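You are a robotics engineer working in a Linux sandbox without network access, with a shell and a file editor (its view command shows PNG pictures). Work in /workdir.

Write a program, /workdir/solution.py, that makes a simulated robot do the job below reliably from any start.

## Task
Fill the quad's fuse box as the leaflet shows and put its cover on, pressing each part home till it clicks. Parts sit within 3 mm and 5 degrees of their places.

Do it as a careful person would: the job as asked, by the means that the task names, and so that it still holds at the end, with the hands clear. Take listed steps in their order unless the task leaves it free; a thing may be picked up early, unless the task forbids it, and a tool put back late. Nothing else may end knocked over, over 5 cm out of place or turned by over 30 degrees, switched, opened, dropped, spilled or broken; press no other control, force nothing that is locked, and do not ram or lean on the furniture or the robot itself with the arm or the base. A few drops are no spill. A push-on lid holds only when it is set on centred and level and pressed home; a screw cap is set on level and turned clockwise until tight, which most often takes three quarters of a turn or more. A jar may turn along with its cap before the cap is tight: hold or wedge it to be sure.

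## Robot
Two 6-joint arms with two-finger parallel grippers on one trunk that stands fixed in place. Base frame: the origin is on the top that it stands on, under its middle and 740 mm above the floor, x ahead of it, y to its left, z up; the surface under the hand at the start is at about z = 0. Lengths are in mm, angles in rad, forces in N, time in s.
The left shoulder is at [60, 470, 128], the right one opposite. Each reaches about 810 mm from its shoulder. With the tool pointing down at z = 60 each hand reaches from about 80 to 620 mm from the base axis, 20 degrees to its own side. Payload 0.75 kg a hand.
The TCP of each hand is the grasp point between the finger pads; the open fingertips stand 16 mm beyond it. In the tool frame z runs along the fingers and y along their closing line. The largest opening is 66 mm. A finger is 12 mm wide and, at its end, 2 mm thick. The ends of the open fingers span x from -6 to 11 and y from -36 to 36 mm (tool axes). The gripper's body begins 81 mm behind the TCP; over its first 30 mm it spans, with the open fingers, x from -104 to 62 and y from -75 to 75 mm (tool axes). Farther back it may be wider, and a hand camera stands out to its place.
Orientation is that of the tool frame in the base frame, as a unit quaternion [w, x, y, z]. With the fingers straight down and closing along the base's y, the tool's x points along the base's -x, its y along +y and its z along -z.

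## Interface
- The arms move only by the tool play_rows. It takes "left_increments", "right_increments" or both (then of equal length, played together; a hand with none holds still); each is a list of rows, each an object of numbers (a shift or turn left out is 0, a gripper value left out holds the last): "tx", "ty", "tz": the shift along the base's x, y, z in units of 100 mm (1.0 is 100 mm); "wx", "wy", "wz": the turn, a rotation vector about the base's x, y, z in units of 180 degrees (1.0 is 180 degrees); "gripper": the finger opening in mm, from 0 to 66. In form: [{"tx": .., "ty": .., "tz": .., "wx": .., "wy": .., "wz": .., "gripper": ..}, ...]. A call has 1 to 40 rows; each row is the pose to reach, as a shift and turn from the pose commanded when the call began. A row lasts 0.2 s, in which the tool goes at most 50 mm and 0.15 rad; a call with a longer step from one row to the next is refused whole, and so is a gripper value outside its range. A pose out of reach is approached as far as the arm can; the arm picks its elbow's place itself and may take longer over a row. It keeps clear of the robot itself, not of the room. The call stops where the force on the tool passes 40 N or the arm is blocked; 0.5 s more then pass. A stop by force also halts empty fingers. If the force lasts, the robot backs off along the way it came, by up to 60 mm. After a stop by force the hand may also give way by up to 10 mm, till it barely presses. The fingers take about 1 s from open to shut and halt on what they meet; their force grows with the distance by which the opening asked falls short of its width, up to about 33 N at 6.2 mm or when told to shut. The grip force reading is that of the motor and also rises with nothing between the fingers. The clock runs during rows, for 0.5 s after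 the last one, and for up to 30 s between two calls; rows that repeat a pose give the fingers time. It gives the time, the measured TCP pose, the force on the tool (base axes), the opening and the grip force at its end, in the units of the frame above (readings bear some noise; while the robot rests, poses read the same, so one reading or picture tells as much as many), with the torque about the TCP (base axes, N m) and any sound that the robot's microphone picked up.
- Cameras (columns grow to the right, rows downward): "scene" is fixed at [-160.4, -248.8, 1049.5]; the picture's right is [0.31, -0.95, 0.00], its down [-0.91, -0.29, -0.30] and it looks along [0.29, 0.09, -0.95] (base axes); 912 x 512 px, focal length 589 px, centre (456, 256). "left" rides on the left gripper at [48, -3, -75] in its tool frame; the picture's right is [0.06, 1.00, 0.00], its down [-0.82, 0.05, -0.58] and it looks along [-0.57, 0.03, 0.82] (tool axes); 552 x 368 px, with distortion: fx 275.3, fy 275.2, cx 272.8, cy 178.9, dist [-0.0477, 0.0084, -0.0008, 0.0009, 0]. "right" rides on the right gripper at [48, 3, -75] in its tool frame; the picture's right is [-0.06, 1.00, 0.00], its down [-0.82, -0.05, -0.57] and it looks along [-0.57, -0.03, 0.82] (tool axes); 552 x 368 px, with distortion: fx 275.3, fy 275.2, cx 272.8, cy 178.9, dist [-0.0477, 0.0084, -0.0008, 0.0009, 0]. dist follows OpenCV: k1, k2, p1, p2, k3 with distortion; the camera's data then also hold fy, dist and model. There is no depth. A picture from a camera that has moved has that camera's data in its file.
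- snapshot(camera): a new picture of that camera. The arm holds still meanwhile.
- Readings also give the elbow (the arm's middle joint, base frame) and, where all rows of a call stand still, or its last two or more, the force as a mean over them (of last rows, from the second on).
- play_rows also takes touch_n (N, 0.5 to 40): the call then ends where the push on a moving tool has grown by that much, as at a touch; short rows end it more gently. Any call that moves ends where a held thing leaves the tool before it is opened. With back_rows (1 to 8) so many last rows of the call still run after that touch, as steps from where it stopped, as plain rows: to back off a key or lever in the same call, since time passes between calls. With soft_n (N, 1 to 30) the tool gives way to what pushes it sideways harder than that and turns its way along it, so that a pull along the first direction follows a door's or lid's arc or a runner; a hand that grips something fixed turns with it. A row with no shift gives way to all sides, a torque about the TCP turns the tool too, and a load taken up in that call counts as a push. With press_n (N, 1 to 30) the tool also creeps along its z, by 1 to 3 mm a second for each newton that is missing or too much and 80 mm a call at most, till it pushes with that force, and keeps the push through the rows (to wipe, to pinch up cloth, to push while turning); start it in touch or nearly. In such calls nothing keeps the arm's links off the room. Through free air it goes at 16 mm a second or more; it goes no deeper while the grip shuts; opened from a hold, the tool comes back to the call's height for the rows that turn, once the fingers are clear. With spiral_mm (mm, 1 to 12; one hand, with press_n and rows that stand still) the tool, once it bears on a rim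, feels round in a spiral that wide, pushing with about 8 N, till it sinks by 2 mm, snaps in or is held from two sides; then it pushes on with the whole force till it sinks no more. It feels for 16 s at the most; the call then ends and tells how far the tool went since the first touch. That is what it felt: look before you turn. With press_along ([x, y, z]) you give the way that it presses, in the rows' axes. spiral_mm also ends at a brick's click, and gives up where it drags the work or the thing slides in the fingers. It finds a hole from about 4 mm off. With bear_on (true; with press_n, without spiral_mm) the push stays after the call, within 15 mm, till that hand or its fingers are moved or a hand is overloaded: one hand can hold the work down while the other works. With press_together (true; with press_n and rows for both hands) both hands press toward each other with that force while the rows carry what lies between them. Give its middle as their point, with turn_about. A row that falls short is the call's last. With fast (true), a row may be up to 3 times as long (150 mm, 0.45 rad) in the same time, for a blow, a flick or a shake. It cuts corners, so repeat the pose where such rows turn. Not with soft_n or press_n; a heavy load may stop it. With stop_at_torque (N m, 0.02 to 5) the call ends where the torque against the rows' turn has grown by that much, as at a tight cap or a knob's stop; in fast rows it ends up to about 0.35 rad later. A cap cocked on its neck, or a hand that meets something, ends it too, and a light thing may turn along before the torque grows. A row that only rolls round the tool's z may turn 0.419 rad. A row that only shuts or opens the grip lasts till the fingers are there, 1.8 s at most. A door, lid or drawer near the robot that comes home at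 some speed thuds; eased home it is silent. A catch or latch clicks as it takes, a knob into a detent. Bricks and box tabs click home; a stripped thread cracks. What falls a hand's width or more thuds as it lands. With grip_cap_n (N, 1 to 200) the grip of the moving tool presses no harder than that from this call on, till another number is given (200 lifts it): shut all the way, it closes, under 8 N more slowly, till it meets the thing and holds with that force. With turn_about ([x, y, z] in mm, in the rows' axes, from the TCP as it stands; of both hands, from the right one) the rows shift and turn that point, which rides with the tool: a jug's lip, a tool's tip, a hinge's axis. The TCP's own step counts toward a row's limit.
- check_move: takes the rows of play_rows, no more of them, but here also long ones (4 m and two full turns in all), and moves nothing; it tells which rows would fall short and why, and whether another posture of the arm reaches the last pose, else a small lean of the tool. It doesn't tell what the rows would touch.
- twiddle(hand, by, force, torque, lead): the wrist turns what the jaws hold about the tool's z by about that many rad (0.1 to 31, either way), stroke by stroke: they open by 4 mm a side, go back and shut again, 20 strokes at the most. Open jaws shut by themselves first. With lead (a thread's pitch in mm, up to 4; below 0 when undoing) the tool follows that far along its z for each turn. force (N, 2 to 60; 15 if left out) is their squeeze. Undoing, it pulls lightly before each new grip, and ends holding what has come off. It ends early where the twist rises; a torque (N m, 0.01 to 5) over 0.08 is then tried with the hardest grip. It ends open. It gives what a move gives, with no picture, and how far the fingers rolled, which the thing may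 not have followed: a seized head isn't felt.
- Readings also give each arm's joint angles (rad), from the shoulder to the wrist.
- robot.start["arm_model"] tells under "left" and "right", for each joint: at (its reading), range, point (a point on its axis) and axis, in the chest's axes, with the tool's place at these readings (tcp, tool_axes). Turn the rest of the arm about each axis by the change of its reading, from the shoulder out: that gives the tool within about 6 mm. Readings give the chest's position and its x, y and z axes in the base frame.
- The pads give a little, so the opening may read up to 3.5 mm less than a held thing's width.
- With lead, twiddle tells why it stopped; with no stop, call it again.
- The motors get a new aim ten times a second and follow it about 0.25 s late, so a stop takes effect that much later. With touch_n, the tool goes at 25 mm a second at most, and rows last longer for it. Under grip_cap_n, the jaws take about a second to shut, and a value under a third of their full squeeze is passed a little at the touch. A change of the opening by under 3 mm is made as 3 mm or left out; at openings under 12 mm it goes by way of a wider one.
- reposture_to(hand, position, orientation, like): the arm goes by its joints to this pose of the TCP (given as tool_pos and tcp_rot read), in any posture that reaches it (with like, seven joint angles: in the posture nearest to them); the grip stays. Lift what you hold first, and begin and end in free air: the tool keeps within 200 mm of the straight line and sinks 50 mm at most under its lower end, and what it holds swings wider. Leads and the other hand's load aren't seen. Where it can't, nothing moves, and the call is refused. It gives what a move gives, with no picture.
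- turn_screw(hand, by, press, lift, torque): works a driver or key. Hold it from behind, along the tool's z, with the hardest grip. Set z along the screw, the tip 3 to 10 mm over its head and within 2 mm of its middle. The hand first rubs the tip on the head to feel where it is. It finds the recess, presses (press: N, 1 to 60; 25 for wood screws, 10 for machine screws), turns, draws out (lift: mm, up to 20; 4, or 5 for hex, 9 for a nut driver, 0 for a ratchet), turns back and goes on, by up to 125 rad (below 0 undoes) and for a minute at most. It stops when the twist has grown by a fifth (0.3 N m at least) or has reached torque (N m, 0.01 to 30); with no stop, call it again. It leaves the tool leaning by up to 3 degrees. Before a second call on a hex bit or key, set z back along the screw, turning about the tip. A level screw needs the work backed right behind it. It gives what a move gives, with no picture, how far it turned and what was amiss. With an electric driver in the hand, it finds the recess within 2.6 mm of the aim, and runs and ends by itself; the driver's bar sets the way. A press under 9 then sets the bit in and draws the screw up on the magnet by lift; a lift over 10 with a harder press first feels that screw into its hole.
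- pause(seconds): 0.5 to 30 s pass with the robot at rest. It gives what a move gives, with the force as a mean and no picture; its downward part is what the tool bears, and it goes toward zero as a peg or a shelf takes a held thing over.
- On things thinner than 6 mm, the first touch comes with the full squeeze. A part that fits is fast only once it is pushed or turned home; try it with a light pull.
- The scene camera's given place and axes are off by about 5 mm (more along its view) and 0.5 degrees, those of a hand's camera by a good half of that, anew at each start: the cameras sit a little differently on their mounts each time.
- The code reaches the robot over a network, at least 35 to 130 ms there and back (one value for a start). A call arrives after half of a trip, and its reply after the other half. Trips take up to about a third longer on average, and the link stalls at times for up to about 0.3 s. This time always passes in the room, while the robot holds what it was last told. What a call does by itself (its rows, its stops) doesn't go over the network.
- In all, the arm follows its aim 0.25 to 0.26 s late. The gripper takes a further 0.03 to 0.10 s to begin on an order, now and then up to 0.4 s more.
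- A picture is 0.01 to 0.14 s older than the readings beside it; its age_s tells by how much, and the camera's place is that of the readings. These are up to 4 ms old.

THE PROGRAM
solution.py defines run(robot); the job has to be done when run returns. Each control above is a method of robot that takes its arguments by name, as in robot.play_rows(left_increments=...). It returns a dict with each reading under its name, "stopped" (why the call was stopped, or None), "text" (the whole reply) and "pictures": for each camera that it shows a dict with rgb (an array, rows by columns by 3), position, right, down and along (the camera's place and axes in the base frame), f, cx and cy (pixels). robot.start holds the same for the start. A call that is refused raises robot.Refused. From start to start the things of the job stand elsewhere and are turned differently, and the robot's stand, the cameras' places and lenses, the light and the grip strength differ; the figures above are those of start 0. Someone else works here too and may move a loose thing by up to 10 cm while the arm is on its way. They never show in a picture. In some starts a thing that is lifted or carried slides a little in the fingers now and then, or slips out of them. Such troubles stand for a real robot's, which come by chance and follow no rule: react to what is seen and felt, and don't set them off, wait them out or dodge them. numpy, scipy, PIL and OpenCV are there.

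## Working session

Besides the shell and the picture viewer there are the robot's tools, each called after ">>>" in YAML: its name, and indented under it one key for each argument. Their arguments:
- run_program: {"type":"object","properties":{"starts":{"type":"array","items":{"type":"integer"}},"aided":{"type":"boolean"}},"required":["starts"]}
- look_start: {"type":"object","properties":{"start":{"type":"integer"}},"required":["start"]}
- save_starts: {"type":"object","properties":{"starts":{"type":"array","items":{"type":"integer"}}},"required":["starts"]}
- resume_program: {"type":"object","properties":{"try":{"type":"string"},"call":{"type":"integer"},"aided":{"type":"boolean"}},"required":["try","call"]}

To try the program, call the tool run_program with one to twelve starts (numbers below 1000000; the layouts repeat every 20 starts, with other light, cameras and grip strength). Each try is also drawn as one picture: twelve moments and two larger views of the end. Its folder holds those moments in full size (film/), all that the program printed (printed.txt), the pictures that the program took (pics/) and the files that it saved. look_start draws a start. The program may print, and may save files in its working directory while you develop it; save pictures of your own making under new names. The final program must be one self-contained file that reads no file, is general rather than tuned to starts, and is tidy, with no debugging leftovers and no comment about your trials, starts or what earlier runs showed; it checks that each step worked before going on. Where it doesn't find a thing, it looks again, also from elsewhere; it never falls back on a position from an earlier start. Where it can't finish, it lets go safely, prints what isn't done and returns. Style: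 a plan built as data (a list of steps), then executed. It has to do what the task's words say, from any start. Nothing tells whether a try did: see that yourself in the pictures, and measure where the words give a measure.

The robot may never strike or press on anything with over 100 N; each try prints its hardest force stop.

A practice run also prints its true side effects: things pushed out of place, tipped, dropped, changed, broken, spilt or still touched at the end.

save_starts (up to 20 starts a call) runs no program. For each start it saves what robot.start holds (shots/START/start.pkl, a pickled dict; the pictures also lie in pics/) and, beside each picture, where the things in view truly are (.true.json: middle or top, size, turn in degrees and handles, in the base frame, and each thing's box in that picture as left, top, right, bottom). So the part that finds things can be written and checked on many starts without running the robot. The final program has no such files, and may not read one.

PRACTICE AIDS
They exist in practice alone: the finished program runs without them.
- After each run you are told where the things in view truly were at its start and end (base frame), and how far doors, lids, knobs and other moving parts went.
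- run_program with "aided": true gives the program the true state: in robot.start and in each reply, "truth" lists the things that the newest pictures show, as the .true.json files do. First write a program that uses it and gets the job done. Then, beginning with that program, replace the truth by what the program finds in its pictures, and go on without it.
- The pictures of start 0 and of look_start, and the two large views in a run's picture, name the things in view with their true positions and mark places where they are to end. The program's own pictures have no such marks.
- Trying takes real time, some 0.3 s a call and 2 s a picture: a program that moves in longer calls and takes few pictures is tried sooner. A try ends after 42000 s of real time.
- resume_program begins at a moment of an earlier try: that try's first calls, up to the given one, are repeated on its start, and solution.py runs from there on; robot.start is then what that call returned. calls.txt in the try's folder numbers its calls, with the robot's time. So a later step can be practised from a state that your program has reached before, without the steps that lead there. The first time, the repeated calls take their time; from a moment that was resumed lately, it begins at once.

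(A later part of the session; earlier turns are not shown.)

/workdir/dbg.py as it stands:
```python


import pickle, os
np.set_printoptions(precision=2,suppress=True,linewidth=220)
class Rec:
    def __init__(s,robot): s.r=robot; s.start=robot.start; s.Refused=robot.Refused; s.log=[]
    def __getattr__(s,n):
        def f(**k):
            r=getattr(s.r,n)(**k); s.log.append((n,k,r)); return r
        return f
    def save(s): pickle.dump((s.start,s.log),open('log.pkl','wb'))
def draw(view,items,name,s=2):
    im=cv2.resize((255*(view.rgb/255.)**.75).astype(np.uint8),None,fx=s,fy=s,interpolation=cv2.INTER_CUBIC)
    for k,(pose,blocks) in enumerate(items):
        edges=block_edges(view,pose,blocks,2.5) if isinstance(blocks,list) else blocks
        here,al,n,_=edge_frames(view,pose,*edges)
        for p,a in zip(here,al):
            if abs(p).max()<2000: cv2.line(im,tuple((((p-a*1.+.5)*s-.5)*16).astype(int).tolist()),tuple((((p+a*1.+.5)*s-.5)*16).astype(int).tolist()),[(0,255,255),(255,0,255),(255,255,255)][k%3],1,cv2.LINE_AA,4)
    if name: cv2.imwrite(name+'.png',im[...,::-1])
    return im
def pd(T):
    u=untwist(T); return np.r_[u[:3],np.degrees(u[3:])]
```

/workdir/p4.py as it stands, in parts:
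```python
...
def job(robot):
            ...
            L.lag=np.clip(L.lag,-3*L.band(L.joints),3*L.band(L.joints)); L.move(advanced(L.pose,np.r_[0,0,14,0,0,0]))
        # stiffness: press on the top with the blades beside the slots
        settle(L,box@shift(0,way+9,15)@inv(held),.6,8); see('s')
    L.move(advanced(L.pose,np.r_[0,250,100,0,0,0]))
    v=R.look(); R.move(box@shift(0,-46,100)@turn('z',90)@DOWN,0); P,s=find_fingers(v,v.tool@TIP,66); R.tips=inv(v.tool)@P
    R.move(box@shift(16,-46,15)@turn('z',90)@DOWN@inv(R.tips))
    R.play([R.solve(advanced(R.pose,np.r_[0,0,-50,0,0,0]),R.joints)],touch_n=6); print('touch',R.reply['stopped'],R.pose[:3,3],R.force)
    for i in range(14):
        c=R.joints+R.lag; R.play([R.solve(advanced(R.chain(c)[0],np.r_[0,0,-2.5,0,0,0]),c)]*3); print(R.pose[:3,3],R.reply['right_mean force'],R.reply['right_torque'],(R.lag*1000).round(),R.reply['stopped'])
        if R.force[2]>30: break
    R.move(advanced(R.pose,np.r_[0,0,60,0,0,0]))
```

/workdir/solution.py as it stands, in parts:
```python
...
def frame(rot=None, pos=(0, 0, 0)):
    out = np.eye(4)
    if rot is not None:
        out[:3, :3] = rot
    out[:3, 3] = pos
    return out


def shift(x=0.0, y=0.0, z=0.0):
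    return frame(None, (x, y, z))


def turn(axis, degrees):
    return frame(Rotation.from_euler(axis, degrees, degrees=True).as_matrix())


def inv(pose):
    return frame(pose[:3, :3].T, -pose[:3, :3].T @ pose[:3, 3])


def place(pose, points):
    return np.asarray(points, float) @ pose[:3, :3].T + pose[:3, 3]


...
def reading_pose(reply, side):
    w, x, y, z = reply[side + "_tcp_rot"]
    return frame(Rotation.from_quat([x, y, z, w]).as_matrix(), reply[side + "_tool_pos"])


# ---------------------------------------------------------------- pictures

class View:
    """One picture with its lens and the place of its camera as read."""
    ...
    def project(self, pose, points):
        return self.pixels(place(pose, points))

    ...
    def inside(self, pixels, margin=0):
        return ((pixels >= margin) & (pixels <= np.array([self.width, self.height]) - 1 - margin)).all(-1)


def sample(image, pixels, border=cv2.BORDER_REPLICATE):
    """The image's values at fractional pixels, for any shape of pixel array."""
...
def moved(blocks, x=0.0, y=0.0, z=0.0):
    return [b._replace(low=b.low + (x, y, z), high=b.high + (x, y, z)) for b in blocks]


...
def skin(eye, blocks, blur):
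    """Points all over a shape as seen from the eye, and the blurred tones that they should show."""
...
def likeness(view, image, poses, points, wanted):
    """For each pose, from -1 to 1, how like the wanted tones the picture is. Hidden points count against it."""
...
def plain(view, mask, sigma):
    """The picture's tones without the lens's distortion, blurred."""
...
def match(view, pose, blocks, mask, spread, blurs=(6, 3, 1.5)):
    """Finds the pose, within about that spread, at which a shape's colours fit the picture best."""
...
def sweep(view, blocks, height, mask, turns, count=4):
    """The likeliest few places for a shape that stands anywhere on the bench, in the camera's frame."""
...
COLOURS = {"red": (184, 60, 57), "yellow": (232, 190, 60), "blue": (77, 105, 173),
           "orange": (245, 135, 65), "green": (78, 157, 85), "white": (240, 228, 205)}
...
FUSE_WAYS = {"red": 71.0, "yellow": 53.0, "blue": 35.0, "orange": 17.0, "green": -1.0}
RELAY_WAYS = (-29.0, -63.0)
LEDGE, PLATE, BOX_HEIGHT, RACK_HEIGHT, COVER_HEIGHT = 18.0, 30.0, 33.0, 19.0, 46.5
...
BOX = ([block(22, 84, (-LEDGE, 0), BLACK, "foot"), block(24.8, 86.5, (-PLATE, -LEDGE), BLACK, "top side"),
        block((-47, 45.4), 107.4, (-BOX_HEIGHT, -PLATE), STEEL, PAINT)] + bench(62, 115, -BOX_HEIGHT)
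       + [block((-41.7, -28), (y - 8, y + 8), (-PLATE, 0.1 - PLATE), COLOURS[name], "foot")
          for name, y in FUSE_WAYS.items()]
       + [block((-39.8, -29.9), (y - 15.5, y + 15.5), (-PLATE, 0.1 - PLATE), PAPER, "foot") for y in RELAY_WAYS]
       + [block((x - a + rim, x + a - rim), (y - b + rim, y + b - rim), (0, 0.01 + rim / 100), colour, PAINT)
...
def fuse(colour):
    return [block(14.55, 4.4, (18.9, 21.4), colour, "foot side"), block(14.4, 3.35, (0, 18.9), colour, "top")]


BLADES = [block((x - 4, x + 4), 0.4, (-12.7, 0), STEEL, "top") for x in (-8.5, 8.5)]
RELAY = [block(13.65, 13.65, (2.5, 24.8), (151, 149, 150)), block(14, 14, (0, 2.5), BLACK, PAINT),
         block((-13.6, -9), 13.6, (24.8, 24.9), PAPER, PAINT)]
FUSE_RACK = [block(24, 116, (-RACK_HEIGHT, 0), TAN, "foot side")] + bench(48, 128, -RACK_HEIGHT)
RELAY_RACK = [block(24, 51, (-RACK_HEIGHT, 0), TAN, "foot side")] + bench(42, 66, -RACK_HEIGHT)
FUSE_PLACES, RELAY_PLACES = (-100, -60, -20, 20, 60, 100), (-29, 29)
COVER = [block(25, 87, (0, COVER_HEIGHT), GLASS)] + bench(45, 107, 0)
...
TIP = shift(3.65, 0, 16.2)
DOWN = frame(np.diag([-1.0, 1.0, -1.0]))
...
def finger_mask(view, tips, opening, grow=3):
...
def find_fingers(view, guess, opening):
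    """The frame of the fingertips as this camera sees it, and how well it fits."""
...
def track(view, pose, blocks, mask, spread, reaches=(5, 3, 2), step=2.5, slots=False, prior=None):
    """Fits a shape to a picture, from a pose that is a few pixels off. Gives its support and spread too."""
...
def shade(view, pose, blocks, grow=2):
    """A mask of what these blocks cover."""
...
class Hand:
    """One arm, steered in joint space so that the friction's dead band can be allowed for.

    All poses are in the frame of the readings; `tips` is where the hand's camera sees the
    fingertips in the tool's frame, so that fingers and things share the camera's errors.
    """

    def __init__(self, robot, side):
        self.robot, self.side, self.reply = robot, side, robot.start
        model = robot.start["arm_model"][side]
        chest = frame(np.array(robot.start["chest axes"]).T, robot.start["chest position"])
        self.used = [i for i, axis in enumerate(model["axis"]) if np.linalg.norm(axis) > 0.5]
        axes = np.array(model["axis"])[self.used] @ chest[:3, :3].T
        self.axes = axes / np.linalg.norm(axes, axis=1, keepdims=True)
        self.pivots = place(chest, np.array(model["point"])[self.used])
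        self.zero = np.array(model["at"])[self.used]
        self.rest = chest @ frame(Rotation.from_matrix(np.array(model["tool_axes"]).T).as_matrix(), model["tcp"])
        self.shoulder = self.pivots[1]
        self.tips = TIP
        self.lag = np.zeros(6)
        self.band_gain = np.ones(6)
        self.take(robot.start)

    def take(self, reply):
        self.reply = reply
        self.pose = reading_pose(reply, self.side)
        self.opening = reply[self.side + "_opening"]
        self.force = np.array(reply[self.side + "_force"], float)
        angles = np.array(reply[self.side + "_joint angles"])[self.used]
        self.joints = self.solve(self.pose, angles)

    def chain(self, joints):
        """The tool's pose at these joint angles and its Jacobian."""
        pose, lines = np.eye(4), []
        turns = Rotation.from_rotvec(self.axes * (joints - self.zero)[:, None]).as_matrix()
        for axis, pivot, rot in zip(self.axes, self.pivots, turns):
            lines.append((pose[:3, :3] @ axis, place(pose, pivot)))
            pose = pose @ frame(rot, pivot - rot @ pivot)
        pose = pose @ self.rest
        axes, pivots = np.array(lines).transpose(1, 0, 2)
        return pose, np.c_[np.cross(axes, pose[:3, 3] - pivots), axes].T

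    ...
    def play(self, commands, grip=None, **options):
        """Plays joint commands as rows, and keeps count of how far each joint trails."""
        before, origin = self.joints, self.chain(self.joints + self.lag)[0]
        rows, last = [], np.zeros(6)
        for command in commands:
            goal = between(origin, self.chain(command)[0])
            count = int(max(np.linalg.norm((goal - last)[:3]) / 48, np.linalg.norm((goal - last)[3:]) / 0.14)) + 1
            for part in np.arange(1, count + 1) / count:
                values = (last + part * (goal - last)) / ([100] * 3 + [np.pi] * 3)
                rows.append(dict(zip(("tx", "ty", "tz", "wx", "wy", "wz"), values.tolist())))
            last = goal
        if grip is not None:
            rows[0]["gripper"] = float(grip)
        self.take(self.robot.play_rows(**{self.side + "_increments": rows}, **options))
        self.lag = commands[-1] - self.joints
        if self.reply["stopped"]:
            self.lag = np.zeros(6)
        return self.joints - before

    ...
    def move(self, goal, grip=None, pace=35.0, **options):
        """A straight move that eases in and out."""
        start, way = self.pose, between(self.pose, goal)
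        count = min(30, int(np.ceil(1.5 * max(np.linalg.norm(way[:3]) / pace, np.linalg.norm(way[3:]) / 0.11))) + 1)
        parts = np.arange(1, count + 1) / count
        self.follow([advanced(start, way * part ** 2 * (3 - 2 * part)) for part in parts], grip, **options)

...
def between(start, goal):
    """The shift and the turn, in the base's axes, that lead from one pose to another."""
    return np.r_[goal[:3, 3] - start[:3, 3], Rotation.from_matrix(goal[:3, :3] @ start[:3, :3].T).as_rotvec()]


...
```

View /workdir/v/a.png

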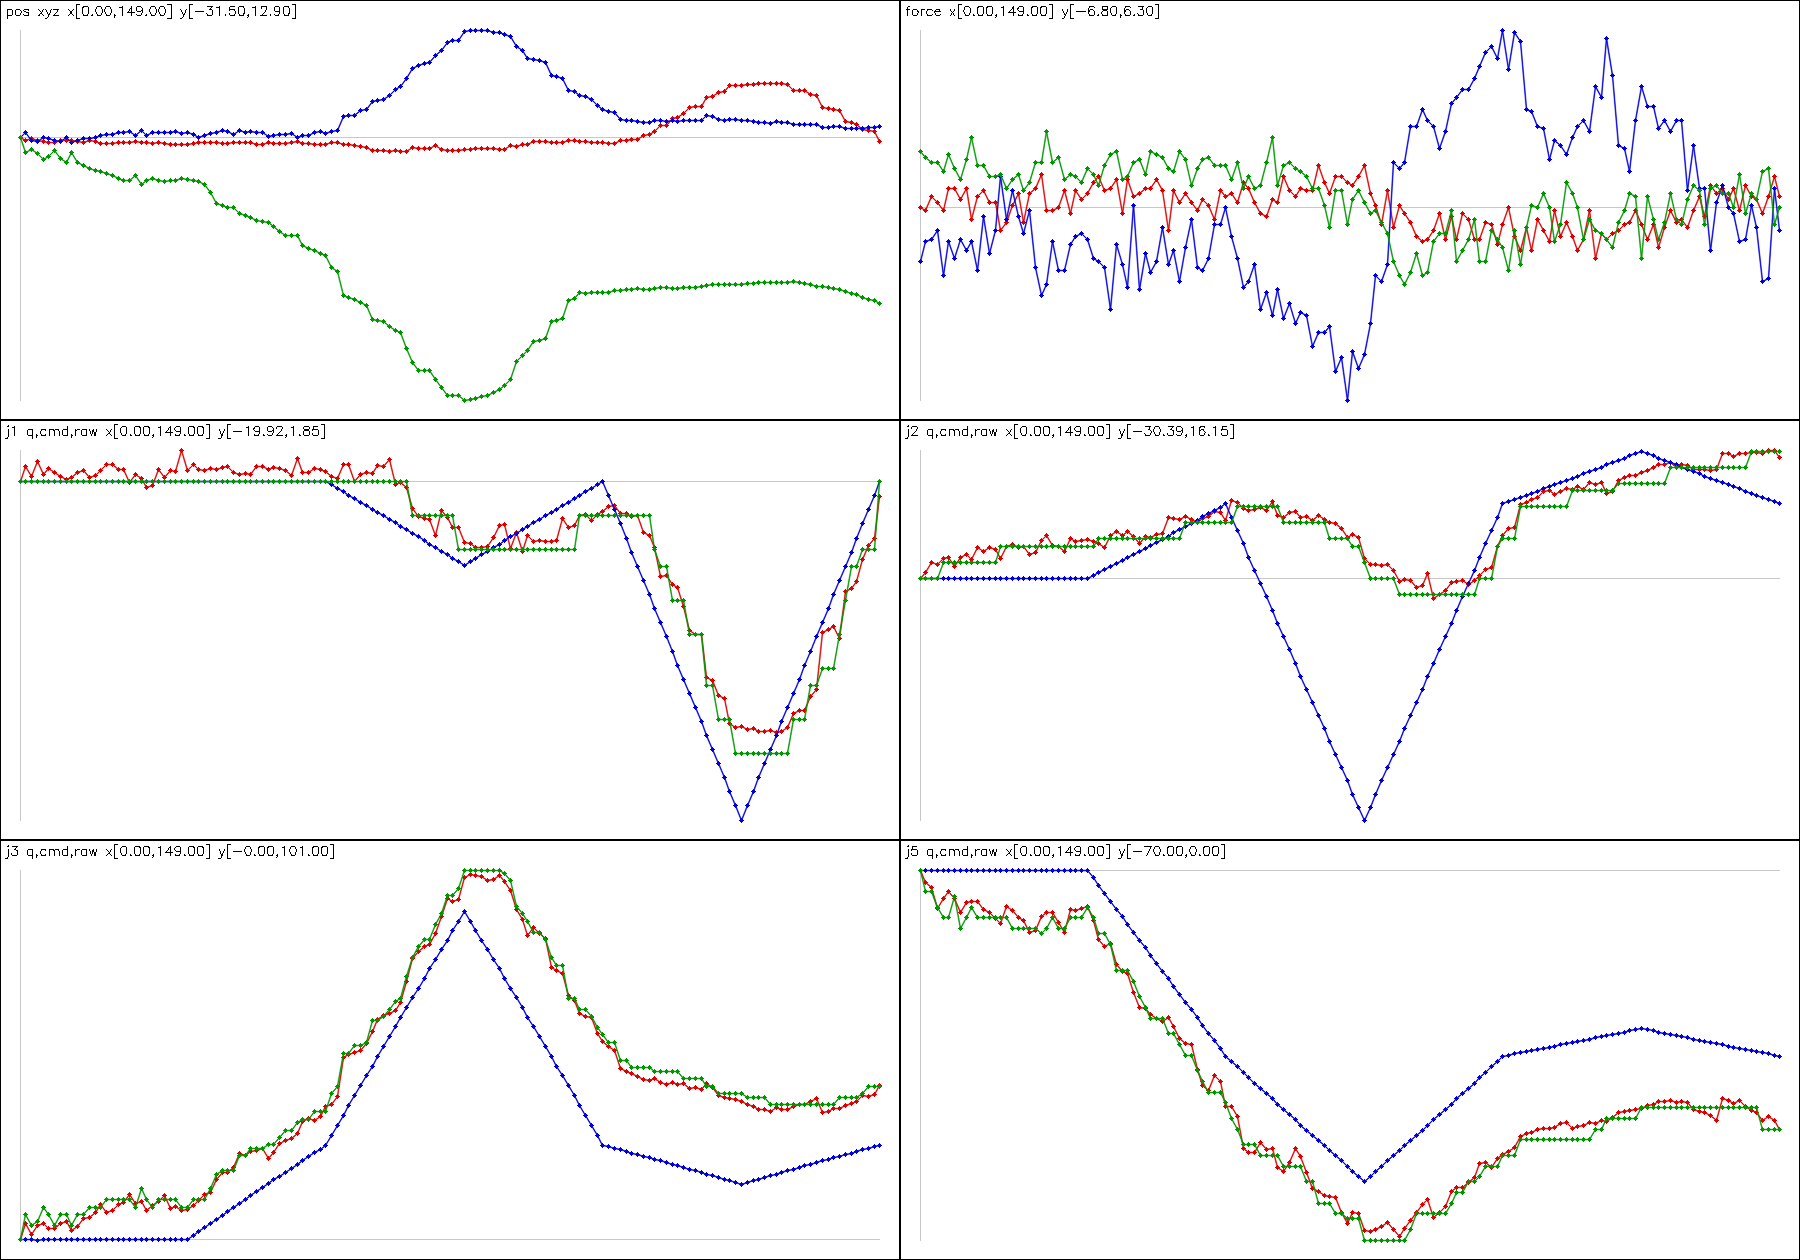

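```bash
cd /workdir && python3 - <<'EOF'
import pickle
st,log=pickle.load(open('runs/009_start2/log.pkl','rb'))
p=st['pictures']['left']; print({k:v for k,v in p.items() if k!='rgb'})
print(st['arm_model']['left']['range'],st['arm_model']['left']['point'])
EOF
cat > src/d_arm.py <<'EOF'


# ---------------------------------------------------------------- the arms

class Stuck(Exception):
    """A step didn't work out."""


class Slipped(Stuck):
    """The part has left the fingers."""


def between(start, goal):
    """The shift and the turn, in the base's axes, that lead from one pose to another."""
    return np.r_[goal[:3, 3] - start[:3, 3], Rotation.from_matrix(goal[:3, :3] @ start[:3, :3].T).as_rotvec()]


def advanced(pose, way):
    return frame(Rotation.from_rotvec(way[3:]).as_matrix() @ pose[:3, :3], pose[:3, 3] + way[:3])


def row_of(way):
    return dict(zip(("tx", "ty", "tz", "wx", "wy", "wz"), (way / np.repeat([100, np.pi], 3)).tolist()))


class Hand:
    """One arm, steered in joint space so that the friction's dead band can be allowed for.

    All poses are in the frame of the readings; `tips` is where the hand's camera sees the
    fingertips in the tool's frame, so that fingers and things share the camera's errors.
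    """

    GIVE = np.array([2.5, 2.5, 2.0, 3.0, 3.0, 3.0]) / 1e6  # rad for each N mm on a joint

    def __init__(self, robot, side):
        self.robot, self.side, start = robot, side, robot.start
        model = start["arm_model"][side]
        chest = frame(np.array(start["chest axes"]).T, start["chest position"])
        self.used = [i for i, axis in enumerate(model["axis"]) if np.linalg.norm(axis) > 0.5]
        axes = np.array(model["axis"])[self.used] @ chest[:3, :3].T
        self.axes = axes / np.linalg.norm(axes, axis=1, keepdims=True)
        self.pivots = place(chest, np.array(model["point"])[self.used])
        self.zero = np.array(model["at"])[self.used]
        self.rest = chest @ frame(Rotation.from_matrix(np.array(model["tool_axes"]).T).as_matrix(), model["tcp"])
        self.shoulder = self.pivots[1]
        self.outward = np.sign(self.shoulder[1])
        self.take(start)
        self.command, self.slack = self.joints, np.zeros(6)
        self.mount = inv(View(start["pictures"][side]).pose) @ self.pose
        self.tips, self.sounds = TIP, []

    def take(self, reply):
        self.reply = reply
        self.pose = reading_pose(reply, self.side)
        self.opening = reply[self.side + "_opening"]
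        self.force = np.array(reply.get(self.side + "_mean force", reply[self.side + "_force"]), float)
        self.joints = self.solve(self.pose, np.array(reply[self.side + "_joint angles"])[self.used])

    def chain(self, joints):
        """The tool's pose at these joint angles and its Jacobian."""
        pose, lines = np.eye(4), []
        turns = Rotation.from_rotvec(self.axes * (joints - self.zero)[:, None]).as_matrix()
        for axis, pivot, rot in zip(self.axes, self.pivots, turns):
            lines.append((pose[:3, :3] @ axis, place(pose, pivot)))
            pose = pose @ frame(rot, pivot - rot @ pivot)
        pose = pose @ self.rest
        axes, pivots = np.array(lines).transpose(1, 0, 2)
        return pose, np.c_[np.cross(axes, pose[:3, 3] - pivots), axes].T

    def solve(self, pose, joints):
        scale = np.repeat([1, 200], 3)
        for _ in range(30):
            now, jacobian = self.chain(joints)
            error, jacobian = between(now, pose) * scale, jacobian * scale[:, None]
            if np.abs(error).max() < 0.005:
                break
            step = np.linalg.solve(jacobian.T @ jacobian + 4 * np.eye(6), jacobian.T @ error)
            joints = joints + step / max(1, np.abs(step).max() / 0.3)
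        return joints

    def reaches(self, *poses):
        origin = self.chain(self.command)[0]
        rows = [row_of(between(origin, pose)) for pose in poses]
        return "would fall short" not in self.robot.check_move(**{self.side + "_increments": rows})["text"]

    def band(self, joints):
        """How far friction keeps each joint behind its command."""
        wrist = place(self.chain(joints)[0], (0, 0, -150))
        reach = np.linalg.norm((wrist - self.shoulder)[:2])
        return np.array([2.6, 4 + 0.029 * reach, 6, 2, 2.5, 3.5]) / 1000

    def send(self, rows, **options):
        self.take(self.robot.play_rows(**{self.side + "_increments": rows}, **options))
        self.sounds += [self.reply["heard"]] if self.reply.get("heard") else []
        if self.reply["stopped"] or "press_n" in options:
            self.command, self.slack = self.joints, np.zeros(6)

    def play(self, commands, grip=None, **options):
        """Plays joint commands as rows."""
        origin, rows, last = self.chain(self.command)[0], [], np.zeros(6)
        for command in commands:
            goal = between(origin, self.chain(command)[0])
            count = int(max(np.linalg.norm((goal - last)[:3]) / 48, np.linalg.norm((goal - last)[3:]) / 0.14)) + 1
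            rows += [row_of(last + part * (goal - last)) for part in np.arange(1, count + 1) / count]
            last = goal
        if grip is not None:
            rows[0]["gripper"] = float(grip)
        self.command = commands[-1]
        self.send(rows, **options)

    @property
    def load(self):
        """The part of the joints' lag that isn't friction."""
        return self.command - self.joints - self.slack

    def follow(self, poses, grip=None, push=(0, 0, 0), **options):
        """Takes the tool through these poses, each joint led by its dead band, adding a push in N."""
        joints, commands = self.joints, []
        load = self.load + self.GIVE * (self.chain(joints)[1][:3].T @ push)
        for pose in poses:
            goal = self.solve(pose, joints)
            moving = ((goal - joints) * self.slack > 0) | (np.abs(goal - joints) > 0.0008)
            self.slack = np.where(moving, np.sign(goal - joints) * self.band(goal), self.slack)
            joints = np.where(moving, goal, joints)
            commands.append(joints + self.slack + load)
        self.play(commands, grip, **options)

    def move(self, goal, grip=None, pace=35.0, **options):
        """A straight move that eases in and out."""
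        start, way = self.pose, between(self.pose, goal)
        count = min(30, int(np.ceil(1.5 * max(np.linalg.norm(way[:3]) / pace, np.linalg.norm(way[3:]) / 0.11))) + 1)
        parts = np.arange(1, count + 1) / count
        self.follow([advanced(start, way * part ** 2 * (3 - 2 * part)) for part in parts], grip, **options)

    def settle(self, goal, within, below=1.5, tries=5):
        """Moves to the goal till the fingertips are that near to it, sideways and in height."""
        for _ in range(tries):
            self.move(goal, pace=15)
            miss = (self.pose @ self.tips - goal @ self.tips)[:3, 3]
            if np.linalg.norm(miss[:2]) < within and abs(miss[2]) < below:
                break

    def relax(self, load):
        """Stays in place and stops pushing; load is what the joints bore in free air."""
        self.slack = np.zeros(6)
        self.play([self.joints + load] * 2)

    def grip(self, opening):
        self.play([self.command], opening)

    def look(self):
        view = View(self.robot.snapshot(camera=self.side)["pictures"][self.side])
        view.mask = finger_mask(view, self.mount @ self.tips, self.opening)
        return view
EOF
cat > src/e_work.py <<'EOF'


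# ---------------------------------------------------------------- the job's things

# prongs: how far a part goes into its seat; pad: the height at which the fingers hold it.
Kind = namedtuple("Kind", "prongs width pad opening extras")
FUSE_KIND = Kind(prongs=12.7, width=29, pad=15, opening=44, extras=BLADES)
RELAY_KIND = Kind(prongs=11, width=27.5, pad=16, opening=42, extras=[])
COVER_KIND = Kind(prongs=LEDGE, width=50, pad=32, opening=66, extras=[])
Part = namedtuple("Part", "name kind body source seat")

LOOSE, NEAR, CLOSE = (15, 15, 10, 0.06, 0.06, 0.08), (4, 4, 4, 0.03, 0.03, 0.03), (1, 1, 1, 0.006, 0.006, 0.006)


class Thing:
    """Something that stands on the bench, the parts that it bears, and its pose as each hand saw it."""

    def __init__(self, name, blocks, height, turns, parts=()):
        self.name, self.blocks, self.height, self.turns = name, blocks, height, turns
        self.parts, self.poses, self.guess = dict(parts), {}, None

    @property
    def shape(self):
        return self.blocks + [b for y, body in self.parts.items() for b in moved(body, y=y)]


def upright(pose, height):
    return shift(pose[0, 3], pose[1, 3], height) @ turn("z", np.degrees(np.arctan2(pose[1, 0], pose[0, 0])))


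def fitness(view, pose, blocks, mask):
    points, wanted = skin(inv(pose)[:3, 3], blocks, 2)
    pixels = view.project(pose, points)
    keep = view.inside(pixels) & (sample(mask, pixels) < 0.5)
    if keep.sum() < 60:
        return -1.0
    image = plain(view, mask, 2 * view.focal[0] / np.median(place(pose, points[keep])[:, 2]))
    return float(likeness(view, image, pose[None], points[keep][:20000], wanted[keep][:20000])[0])


class Job:
    def __init__(self, robot):
        self.robot = robot
        self.hands = [Hand(robot, "left"), Hand(robot, "right")]
        self.box = Thing("box", BOX, BOX_HEIGHT, range(-180, 180, 12))
        self.sources = {
            "fuses": Thing("fuse rack", FUSE_RACK, RACK_HEIGHT, range(-90, 90, 10), {y: fuse(None) for y in FUSE_PLACES}),
            "relays": Thing("relay rack", RELAY_RACK, RACK_HEIGHT, range(-90, 90, 15), {y: RELAY for y in RELAY_PLACES}),
            "cover": Thing("cover", COVER, 0, range(-90, 90, 10))}
        self.held = None

    # ------------------------------------------------------------ looking

    def prepare(self):
        for hand in self.hands:
            tips, fit = find_fingers(View(self.robot.start["pictures"][hand.side]), hand.mount @ TIP, hand.opening)
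            hand.tips = inv(hand.mount) @ tips
            self.park(hand)

    def park(self, hand):
        hand.move(shift(*(hand.shoulder + (190, -70 * hand.outward, 190))) @ turn("z", -90 * hand.outward) @ DOWN)

    def survey(self, thing):
        view = View(self.robot.snapshot(camera="scene")["pictures"]["scene"])
        view.mask = np.zeros((view.height, view.width), np.float32)
        found = [match(view, pose, thing.shape, view.mask, (6, 6, 3, 0.03, 0.03, 0.08), (5, 2.5))
                 for pose in sweep(view, thing.shape, thing.height, view.mask, thing.turns)]
        pose, score = max(found, key=lambda one: one[1])
        thing.guess = upright(view.pose @ pose, thing.height)

    def see(self, hand, thing, spread, view=None):
        """Updates the thing's pose from a picture of this hand's camera; tells whether it fitted."""
        view, shape = view or hand.look(), thing.shape
        prior = inv(view.pose) @ thing.poses.get(hand.side, thing.guess)
        for wide in ([spread] if spread is LOOSE else [None, NEAR, LOOSE]):
            pose = match(view, prior, shape, view.mask, wide)[0] if wide else prior
            pose, share, _ = track(view, pose, shape, view.mask, wide or spread, slots=thing is self.box, prior=prior)
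            like = fitness(view, pose, shape, view.mask)
            self.note("see", thing, view, pose, share, like, wide, prior)
            if share > 0.65 and like > 0.55:
                thing.poses[hand.side] = view.pose @ pose
                return True
        return False

    def feel(self, hand, part, view, whole=True):
        """Updates where the part sits in the hand, and masks it in the picture."""
        shape = part.body + part.kind.extras * whole
        mask = None
        if self.box.parts and hand.side in self.box.poses:
            mask = shade(view, inv(view.pose) @ self.box.poses[hand.side],
                         [b for y, body in self.box.parts.items() for b in moved(body, y=y)
                          if (y - part.seat[1, 3]) * hand.outward > 0])
        pose, share, _ = track(view, hand.mount @ self.held, shape, mask, (1, 2, 2, 0.05, 0.005, 0.005), step=2)
        self.note("feel", part, view, pose, share, shape, hand)
        self.held = inv(hand.mount) @ pose
        view.mask = np.maximum(view.mask, shade(view, pose, part.body + part.kind.extras))

    def read_colours(self, hand, rack):
        view = hand.look()
        order = ['orange','yellow','red','white','green','blue']
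        self.where = dict(zip(order, FUSE_PLACES))
        rack.parts = {y: fuse(COLOURS[c]) for c, y in self.where.items()}

    # ------------------------------------------------------------ handling

    def grasp_of(self, hand, part, origin):
        """The tool's pose in the part's frame: as upright as the arm's reach allows."""
        seat = self.box.guess @ part.seat
        facing = np.sign((inv(seat) @ np.r_[hand.shoulder, 1])[1])
        for lean in (0, 10, 15, 20, 25, 30, 35, -10):
            grasp = (shift(z=part.kind.pad) @ turn("x", -lean * facing) @ turn("z", -90 * facing) @ DOWN
                     @ shift(z=7) @ inv(hand.tips))
            if hand.reaches(origin @ grasp, seat @ grasp, seat @ shift(y=-30 * facing, z=70) @ grasp):
                return grasp
        raise Stuck("it is out of reach")

    def fit(self, part):
        source, kind = self.sources[part.source], part.kind
        if source.guess is None:
            self.survey(source)
        hand = min(self.hands, key=lambda one: np.linalg.norm(one.shoulder - source.guess[:3, 3]))
        for other in self.hands:
            if other is not hand and other.pose[2, 3] < 250:
                self.park(other)
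        if part.source == "fuses":
            if not hasattr(self, "where"):
                self.read_colours(hand, source)
            y = self.where[part.name.split()[0]]
        else:
            y = max(source.parts, default=0)
        spot = shift(y=y)
        grasp = self.grasp_of(hand, part, source.guess @ spot)

        def above(thing, spot, height, tool):
            return thing.poses.get(hand.side, thing.guess) @ spot @ shift(z=height) @ tool

        self.travel(hand, above(source, spot, 60, grasp), kind.opening)
        if not self.see(hand, source, NEAR if hand.side in source.poses else LOOSE):
            raise Stuck("source")
        hand.settle(above(source, spot, 32, grasp), 1.5, 3)
        self.see(hand, source, NEAR)
        hand.settle(above(source, spot, 8, grasp), 1.0, 3)
        hand.settle(above(source, spot, 0, grasp), 0.6)
        self.see(hand, source, CLOSE)
        hand.grip(0)
        self.held = inv(hand.pose) @ source.poses[hand.side] @ spot
        self.grasp = grasp
        self.feel(hand, part, hand.look(), False)
        source.parts.pop(y, None)
        for height in (8, 18, 65):
            hand.move(above(source, spot, height, inv(self.held)), pace=15)
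            self.note("lift", hand, part)
        tool = lambda: inv(self.held)
        self.travel(hand, above(self.box, part.seat, kind.prongs + 45, tool()))
        for height, spread in ((45, NEAR if hand.side in self.box.poses else LOOSE), (22, NEAR), (8, CLOSE), (3, CLOSE)):
            hand.settle(above(self.box, part.seat, kind.prongs + height, tool()), 0.3 + height / 12, 1 + height / 6)
            view = hand.look()
            self.feel(hand, part, view)
            if not self.see(hand, self.box, spread, view):
                raise Stuck("box")
            self.note("hover", hand, part)
        self.insert(hand, part)
        self.box.parts[part.seat[1, 3]] = part.body
        hand.grip(kind.opening)
        self.note("open", hand, part)
        hand.move(shift(z=50) @ hand.pose, pace=15)
        self.note("left", hand, part)

    def travel(self, hand, goal, grip=None):
        hand.move(shift(z=15) @ goal, grip)
        hand.move(goal)

    def insert(self, hand, part):
        seat = self.box.poses[hand.side] @ part.seat
        height = lambda: (inv(seat) @ hand.pose @ self.held)[2, 3]
        at = lambda z: seat @ shift(z=z) @ inv(self.held)
        hand.settle(at(part.kind.prongs + 1.5), 0.4, 1.0)
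        self.note("aimed", hand, part)
        load, hand.sounds, moved_by = hand.load, [], 9
        for _ in range(40):
            before = height()
            stalled = moved_by < 0.5
            if before > part.kind.prongs - 2 and hand.force[2] > 6:
                hand.relax(load)
                hand.send([{}] * 5, press_n=4, spiral_mm=4, press_along=(-seat[:3, 2]).tolist())
                self.note("spiral", hand, part)
                load = hand.load
                self.feel(hand, part, hand.look(), False)
            else:
                hand.follow([at(before - (1 if stalled or hand.force[2] > 5 else 2))] * 3, push=-seat[:3, 2] * 2.5 * stalled)
                self.note("push", hand, part)
            moved_by = before - height()
            if hand.sounds or hand.force[2] > 32:
                break
        hand.relax(load)
        self.note("relaxed", hand, part)


def plan():
    fuses = [Part(name + " fuse", FUSE_KIND, fuse(COLOURS[name]), "fuses", shift(y=FUSE_WAYS[name]))
             for name in ("yellow", "red", "green", "orange", "blue")]
    relays = [Part(name + " relay", RELAY_KIND, RELAY, "relays", shift(y=y)) for name, y in zip(("winch", "lamps"), RELAY_WAYS)]
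    return fuses + relays + [Part("cover", COVER_KIND, COVER[:1], "cover", shift(z=-LEDGE))]


def run(robot):
    job = Job(robot)
    job.prepare()
    job.survey(job.box)
    for part in plan():
        job.fit(part)
    for hand in job.hands:
        job.park(hand)
EOF
cat > dev.py <<'EOF'

N=[0]
def _note(self,tag,*a):
    N[0]+=1; n=len(self.robot.log)
    if tag=='see':
        thing,view,pose,share,like,wide,prior=a
        print(f'{n} see {thing.name} sup {share:.2f} like {like:.2f} wide {wide and wide[0]}',pd(inv(prior)@pose).round(1)); draw(view,[(pose,thing.shape)],f'd{n:03d}_see')
    elif tag=='feel':
        part,view,pose,share,shape,hand=a
        print(f'{n} feel {part.name} sup {share:.2f}',pd(self.grasp@inv(hand.mount)@pose).round(1),hand.opening); draw(view,[(pose,shape)],f'd{n:03d}_feel')
    else:
        hand,part=a; box=self.box.poses.get(hand.side,self.box.guess); Q=inv(box@part.seat)@hand.pose@self.held
        key=part.name.split()[0] if 'fuse' in part.name else part.name.split()[-1]
        tr=[t for t in hand.reply.get('truth',[]) if key in t['name']]; tr=sorted(tr,key=lambda t:np.linalg.norm(t['centre']-hand.pose[:3,3]))[:1]
        print(n,tag,'tip',place(Q,(0,0,-part.kind.prongs*(part.name!='cover'))).round(1)[:2],'h',Q[2,3].round(1),pd(Q)[3:].round(1),hand.force.round(0),hand.reply.get('heard',''),*[(t['centre'],t['tilt'],t['yaw']) for t in tr],(hand.reply['stopped'] or '')[-90:])
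Job.note=_note
_run=run
def run(robot):
    robot=Rec(robot)
    try: _run(robot)
    except Stuck as e: print('STUCK',e)
    finally: robot.save(); print('\n'*0+' '*1500)
EOF
sed -i 's/def draw(view,items,name,s=2):/def draw(view,items,name,s=2):/; s/cv2.imwrite(name+.\.png./cv2.imwrite(name+".jpg"/' dbg.py
cat src/[a-e]_*.py dbg.py dev.py > solution.py
```

```text
{'position': array([293.3,  93.5, 295.2]), 'right': array([-0.0572,  0.9983,  0.0117]), 'down': array([0.822 , 0.0404, 0.5681]), 'along': array([ 0.5667,  0.0422, -0.8229]), 'f': 275.3, 'cx': 272.8, 'cy': 178.9, 'fy': 275.2, 'dist': array([-0.0477,  0.0084, -0.0008,  0.0009,  0.    ]), 'model': 'radial', 'age_s': 0.037}
[[-3.05433, 3.05433], [-1.81514, 1.22173], [0.0, 0.0], [0.03491, 3.10669], [-3.05433, 3.05433], [-1.8326, 2.19911], [-3.05433, 3.05433]] [[60.0, 470.0, -48.0], [60.0, 470.0, 0.0], [60.0, 470.0, 0.0], [163.5, 332.5, 252.9], [282.8, 174.0, 278.5], [342.4, 94.8, 291.3], [341.4, 96.1, 186.6]]
```

>>> run_program:
  starts: [2,16]
  aided: true

```text
start 2: the program crashed; ended at 528 s after 438 calls; force stops 0; side effects: none; picture: runs/010_start2/film.png
truly, at the start (base frame, mm): yellow maxi fuse middle [128.0, 100.0, 23.0], turned -90.0 degrees; green maxi fuse middle [128.0, 220.0, 23.0], turned -90.0 degrees; orange maxi fuse middle [128.0, 60.0, 23.0], turned -90.0 degrees; red maxi fuse middle [128.0, 140.0, 23.0], turned -90.0 degrees; blue maxi fuse middle [128.0, 260.0, 23.0], turned -90.0 degrees; cube relay middle [103.0, -281.0, 26.0], turned -90.0 degrees; cube relay middle [103.0, -339.0, 26.0], turned -90.0 degrees; clear fuse cover middle [212.0, -307.0, 23.0], turned -95.0 degrees; fuse box leaflet middle [412.0, -336.0, 133.0], turned -76.0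 degrees; white maxi fuse middle [128.0, 180.0, 23.0], turned -90.0 degrees; flashlight middle [438.0, 485.0, 22.0], turned -35.0 degrees
truly, at the end (base frame, mm): yellow maxi fuse middle [128.0, -47.0, 38.0], turned -90.0 degrees; green maxi fuse middle [110.0, -102.0, 37.0], turned -90.0 degrees; orange maxi fuse middle [128.0, -83.0, 38.0], turned -90.0 degrees; red maxi fuse middle [128.0, -29.0, 38.0], turned -90.0 degrees; blue maxi fuse middle [127.0, -65.0, 38.0], turned -90.0 degrees; cube relay middle [128.0, -128.0, 41.0], turned -90.0 degrees; cube relay middle [128.0, -163.0, 41.0], turned -90.0 degrees; clear fuse cover middle [212.0, -307.0, 23.0], turned -95.0 degrees; fuse box leaflet middle [412.0, -336.0, 133.0], turned -76.0 degrees; white maxi fuse middle [128.0, 180.0, 23.0], turned -90.0 degrees
                                                                                                                                                                                                                                                                                                                                                                                                                                                                                                                                                                                                                                                                                                                                                                                                                                                                                                                                                                                                                                                                                                                                                                                                                                                                                                                                                                                  
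Traceback (most recent call last):
  File "solution.py", line 911, in run
    try: _run(robot)
         ~~~~^^^^^^^
  File "solution.py", line 867, in run
    job.fit(part)
    ~~~~~~~^^^^^^
  File "solution.py", line 815, in fit
    if not self.see(hand, self.box, spread, view):
           ~~~~~~~~^^^^^^^^^^^^^^^^^^^^^^^^^^^^^^
  File "solution.py", line 733, in see
    pose, share, _ = track(view, pose, shape, view.mask, wide or spread, slots=thing is self.box, prior=prior)
                     ~~~~~^^^^^^^^^^^^^^^^^^^^^^^^^^^^^^^^^^^^^^^^^^^^^^^^^^^^^^^^^^^^^^^^^^^^^^^^^^^^^^^^^^^^
  File "solution.py", line 489, in track
    marks = edge_marks(view, pose, block_edges(view, pose, blocks, step), reach, mask=mask)
  File "solution.py", line 234, in edge_marks
    profile = sample(view.rgb if image is None else image, grid).mean(2).reshape(len(points), len(offsets), -1)
ValueError: cannot reshape array of size 0 into shape (0,27,newaxis)

start 16: the program ran to its end; ended at 472 s after 413 calls; force stops 0; side effects: none; picture: runs/010_start16/film.png
truly, at the start (base frame, mm): yellow maxi fuse middle [278.0, 50.0, 23.0], turned -90.0 degrees; green maxi fuse middle [278.0, 170.0, 23.0], turned -90.0 degrees; orange maxi fuse middle [278.0, 10.0, 23.0], turned -90.0 degrees; red maxi fuse middle [278.0, 90.0, 23.0], turned -90.0 degrees; blue maxi fuse middle [278.0, 210.0, 23.0], turned -90.0 degrees; cube relay middle [253.0, -331.0, 26.0], turned -90.0 degrees; cube relay middle [253.0, -389.0, 26.0], turned -90.0 degrees; clear fuse cover middle [318.0, -385.0, 23.0], turned -93.0 degrees; white maxi fuse middle [278.0, 130.0, 23.0], turned -90.0 degrees; fuse box leaflet middle [515.0, -390.0, 133.0], turned -85.0 degrees
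truly, at the end (base frame, mm): yellow maxi fuse middle [278.0, -97.0, 38.0], turned -90.0 degrees; green maxi fuse middle [277.0, -151.0, 38.0], turned -90.0 degrees; orange maxi fuse middle [279.0, -133.0, 38.0], turned -90.0 degrees; red maxi fuse middle [278.0, -79.0, 38.0], turned -90.0 degrees; blue maxi fuse middle [278.0, -115.0, 38.0], turned -90.0 degrees; cube relay middle [278.0, -180.0, 41.0], turned -90.0 degrees; cube relay middle [278.0, -213.0, 41.0], turned -90.0 degrees; clear fuse cover middle [318.0, -385.0, 23.0], turned -93.0 degrees; white maxi fuse middle [278.0, 130.0, 23.0], turned -90.0 degrees; fuse box leaflet middle [515.0, -390.0, 133.0], turned -85.0 degrees
0, -213.0, 45.0], 2, -90.0) 
400 push tip [-0.9  0.8] h 3.6 [-0.  -0.  -0.1] [-4.  1. 16.]  ([278.0, -213.0, 45.0], 2, -90.0) 
401 push tip [-0.9  0.8] h 3.3 [-0.1  0.   0.4] [-5.  1. 17.]  ([278.0, -213.0, 44.0], 2, -89.0) 
402 push tip [-0.7  0.7] h 2.9 [0.4 0.4 0. ] [-6.  1. 18.]  ([278.0, -214.0, 44.0], 2, -90.0) 
403 push tip [-0.8  0.7] h 2.3 [ 0.1  0.  -0.1] [-7.  1. 21.]  ([278.0, -213.0, 44.0], 2, -90.0) 
404 push tip [-0.7  0.7] h 0.6 [ 0. -0. -0.] [-9.  2. 18.]  ([278.0, -213.0, 42.0], 2, -90.0) 
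405 push tip [-0.9  0.8] h -0.7 [0.1 0.  0. ] [-9.  4. 24.] snap ([278.0, -213.0, 41.0], 2, -90.0) 
406 relaxed tip [-1.   0.8] h -0.5 [0.1 0.  0. ] [-0.  1. -4.]  ([278.0, -213.0, 41.0], 2, -90.0) 
407 open tip [-0.9  0.6] h -0.6 [-0. -0.  0.] [ 0.  1. -1.]  ([278.0, -213.0, 41.0], 2, -90.0) 
408 left tip [-1.1  1.1] h 47.1 [-0.1  0.4  0.2] [-0. -0. -3.]  ([278.0, -213.0, 41.0], 2, -90.0) 
413 see cover sup 0.17 like 0.06 wide 15 [-21.5 -15.2  -7.4  -0.4   1.7  -6.3]
STUCK source
```

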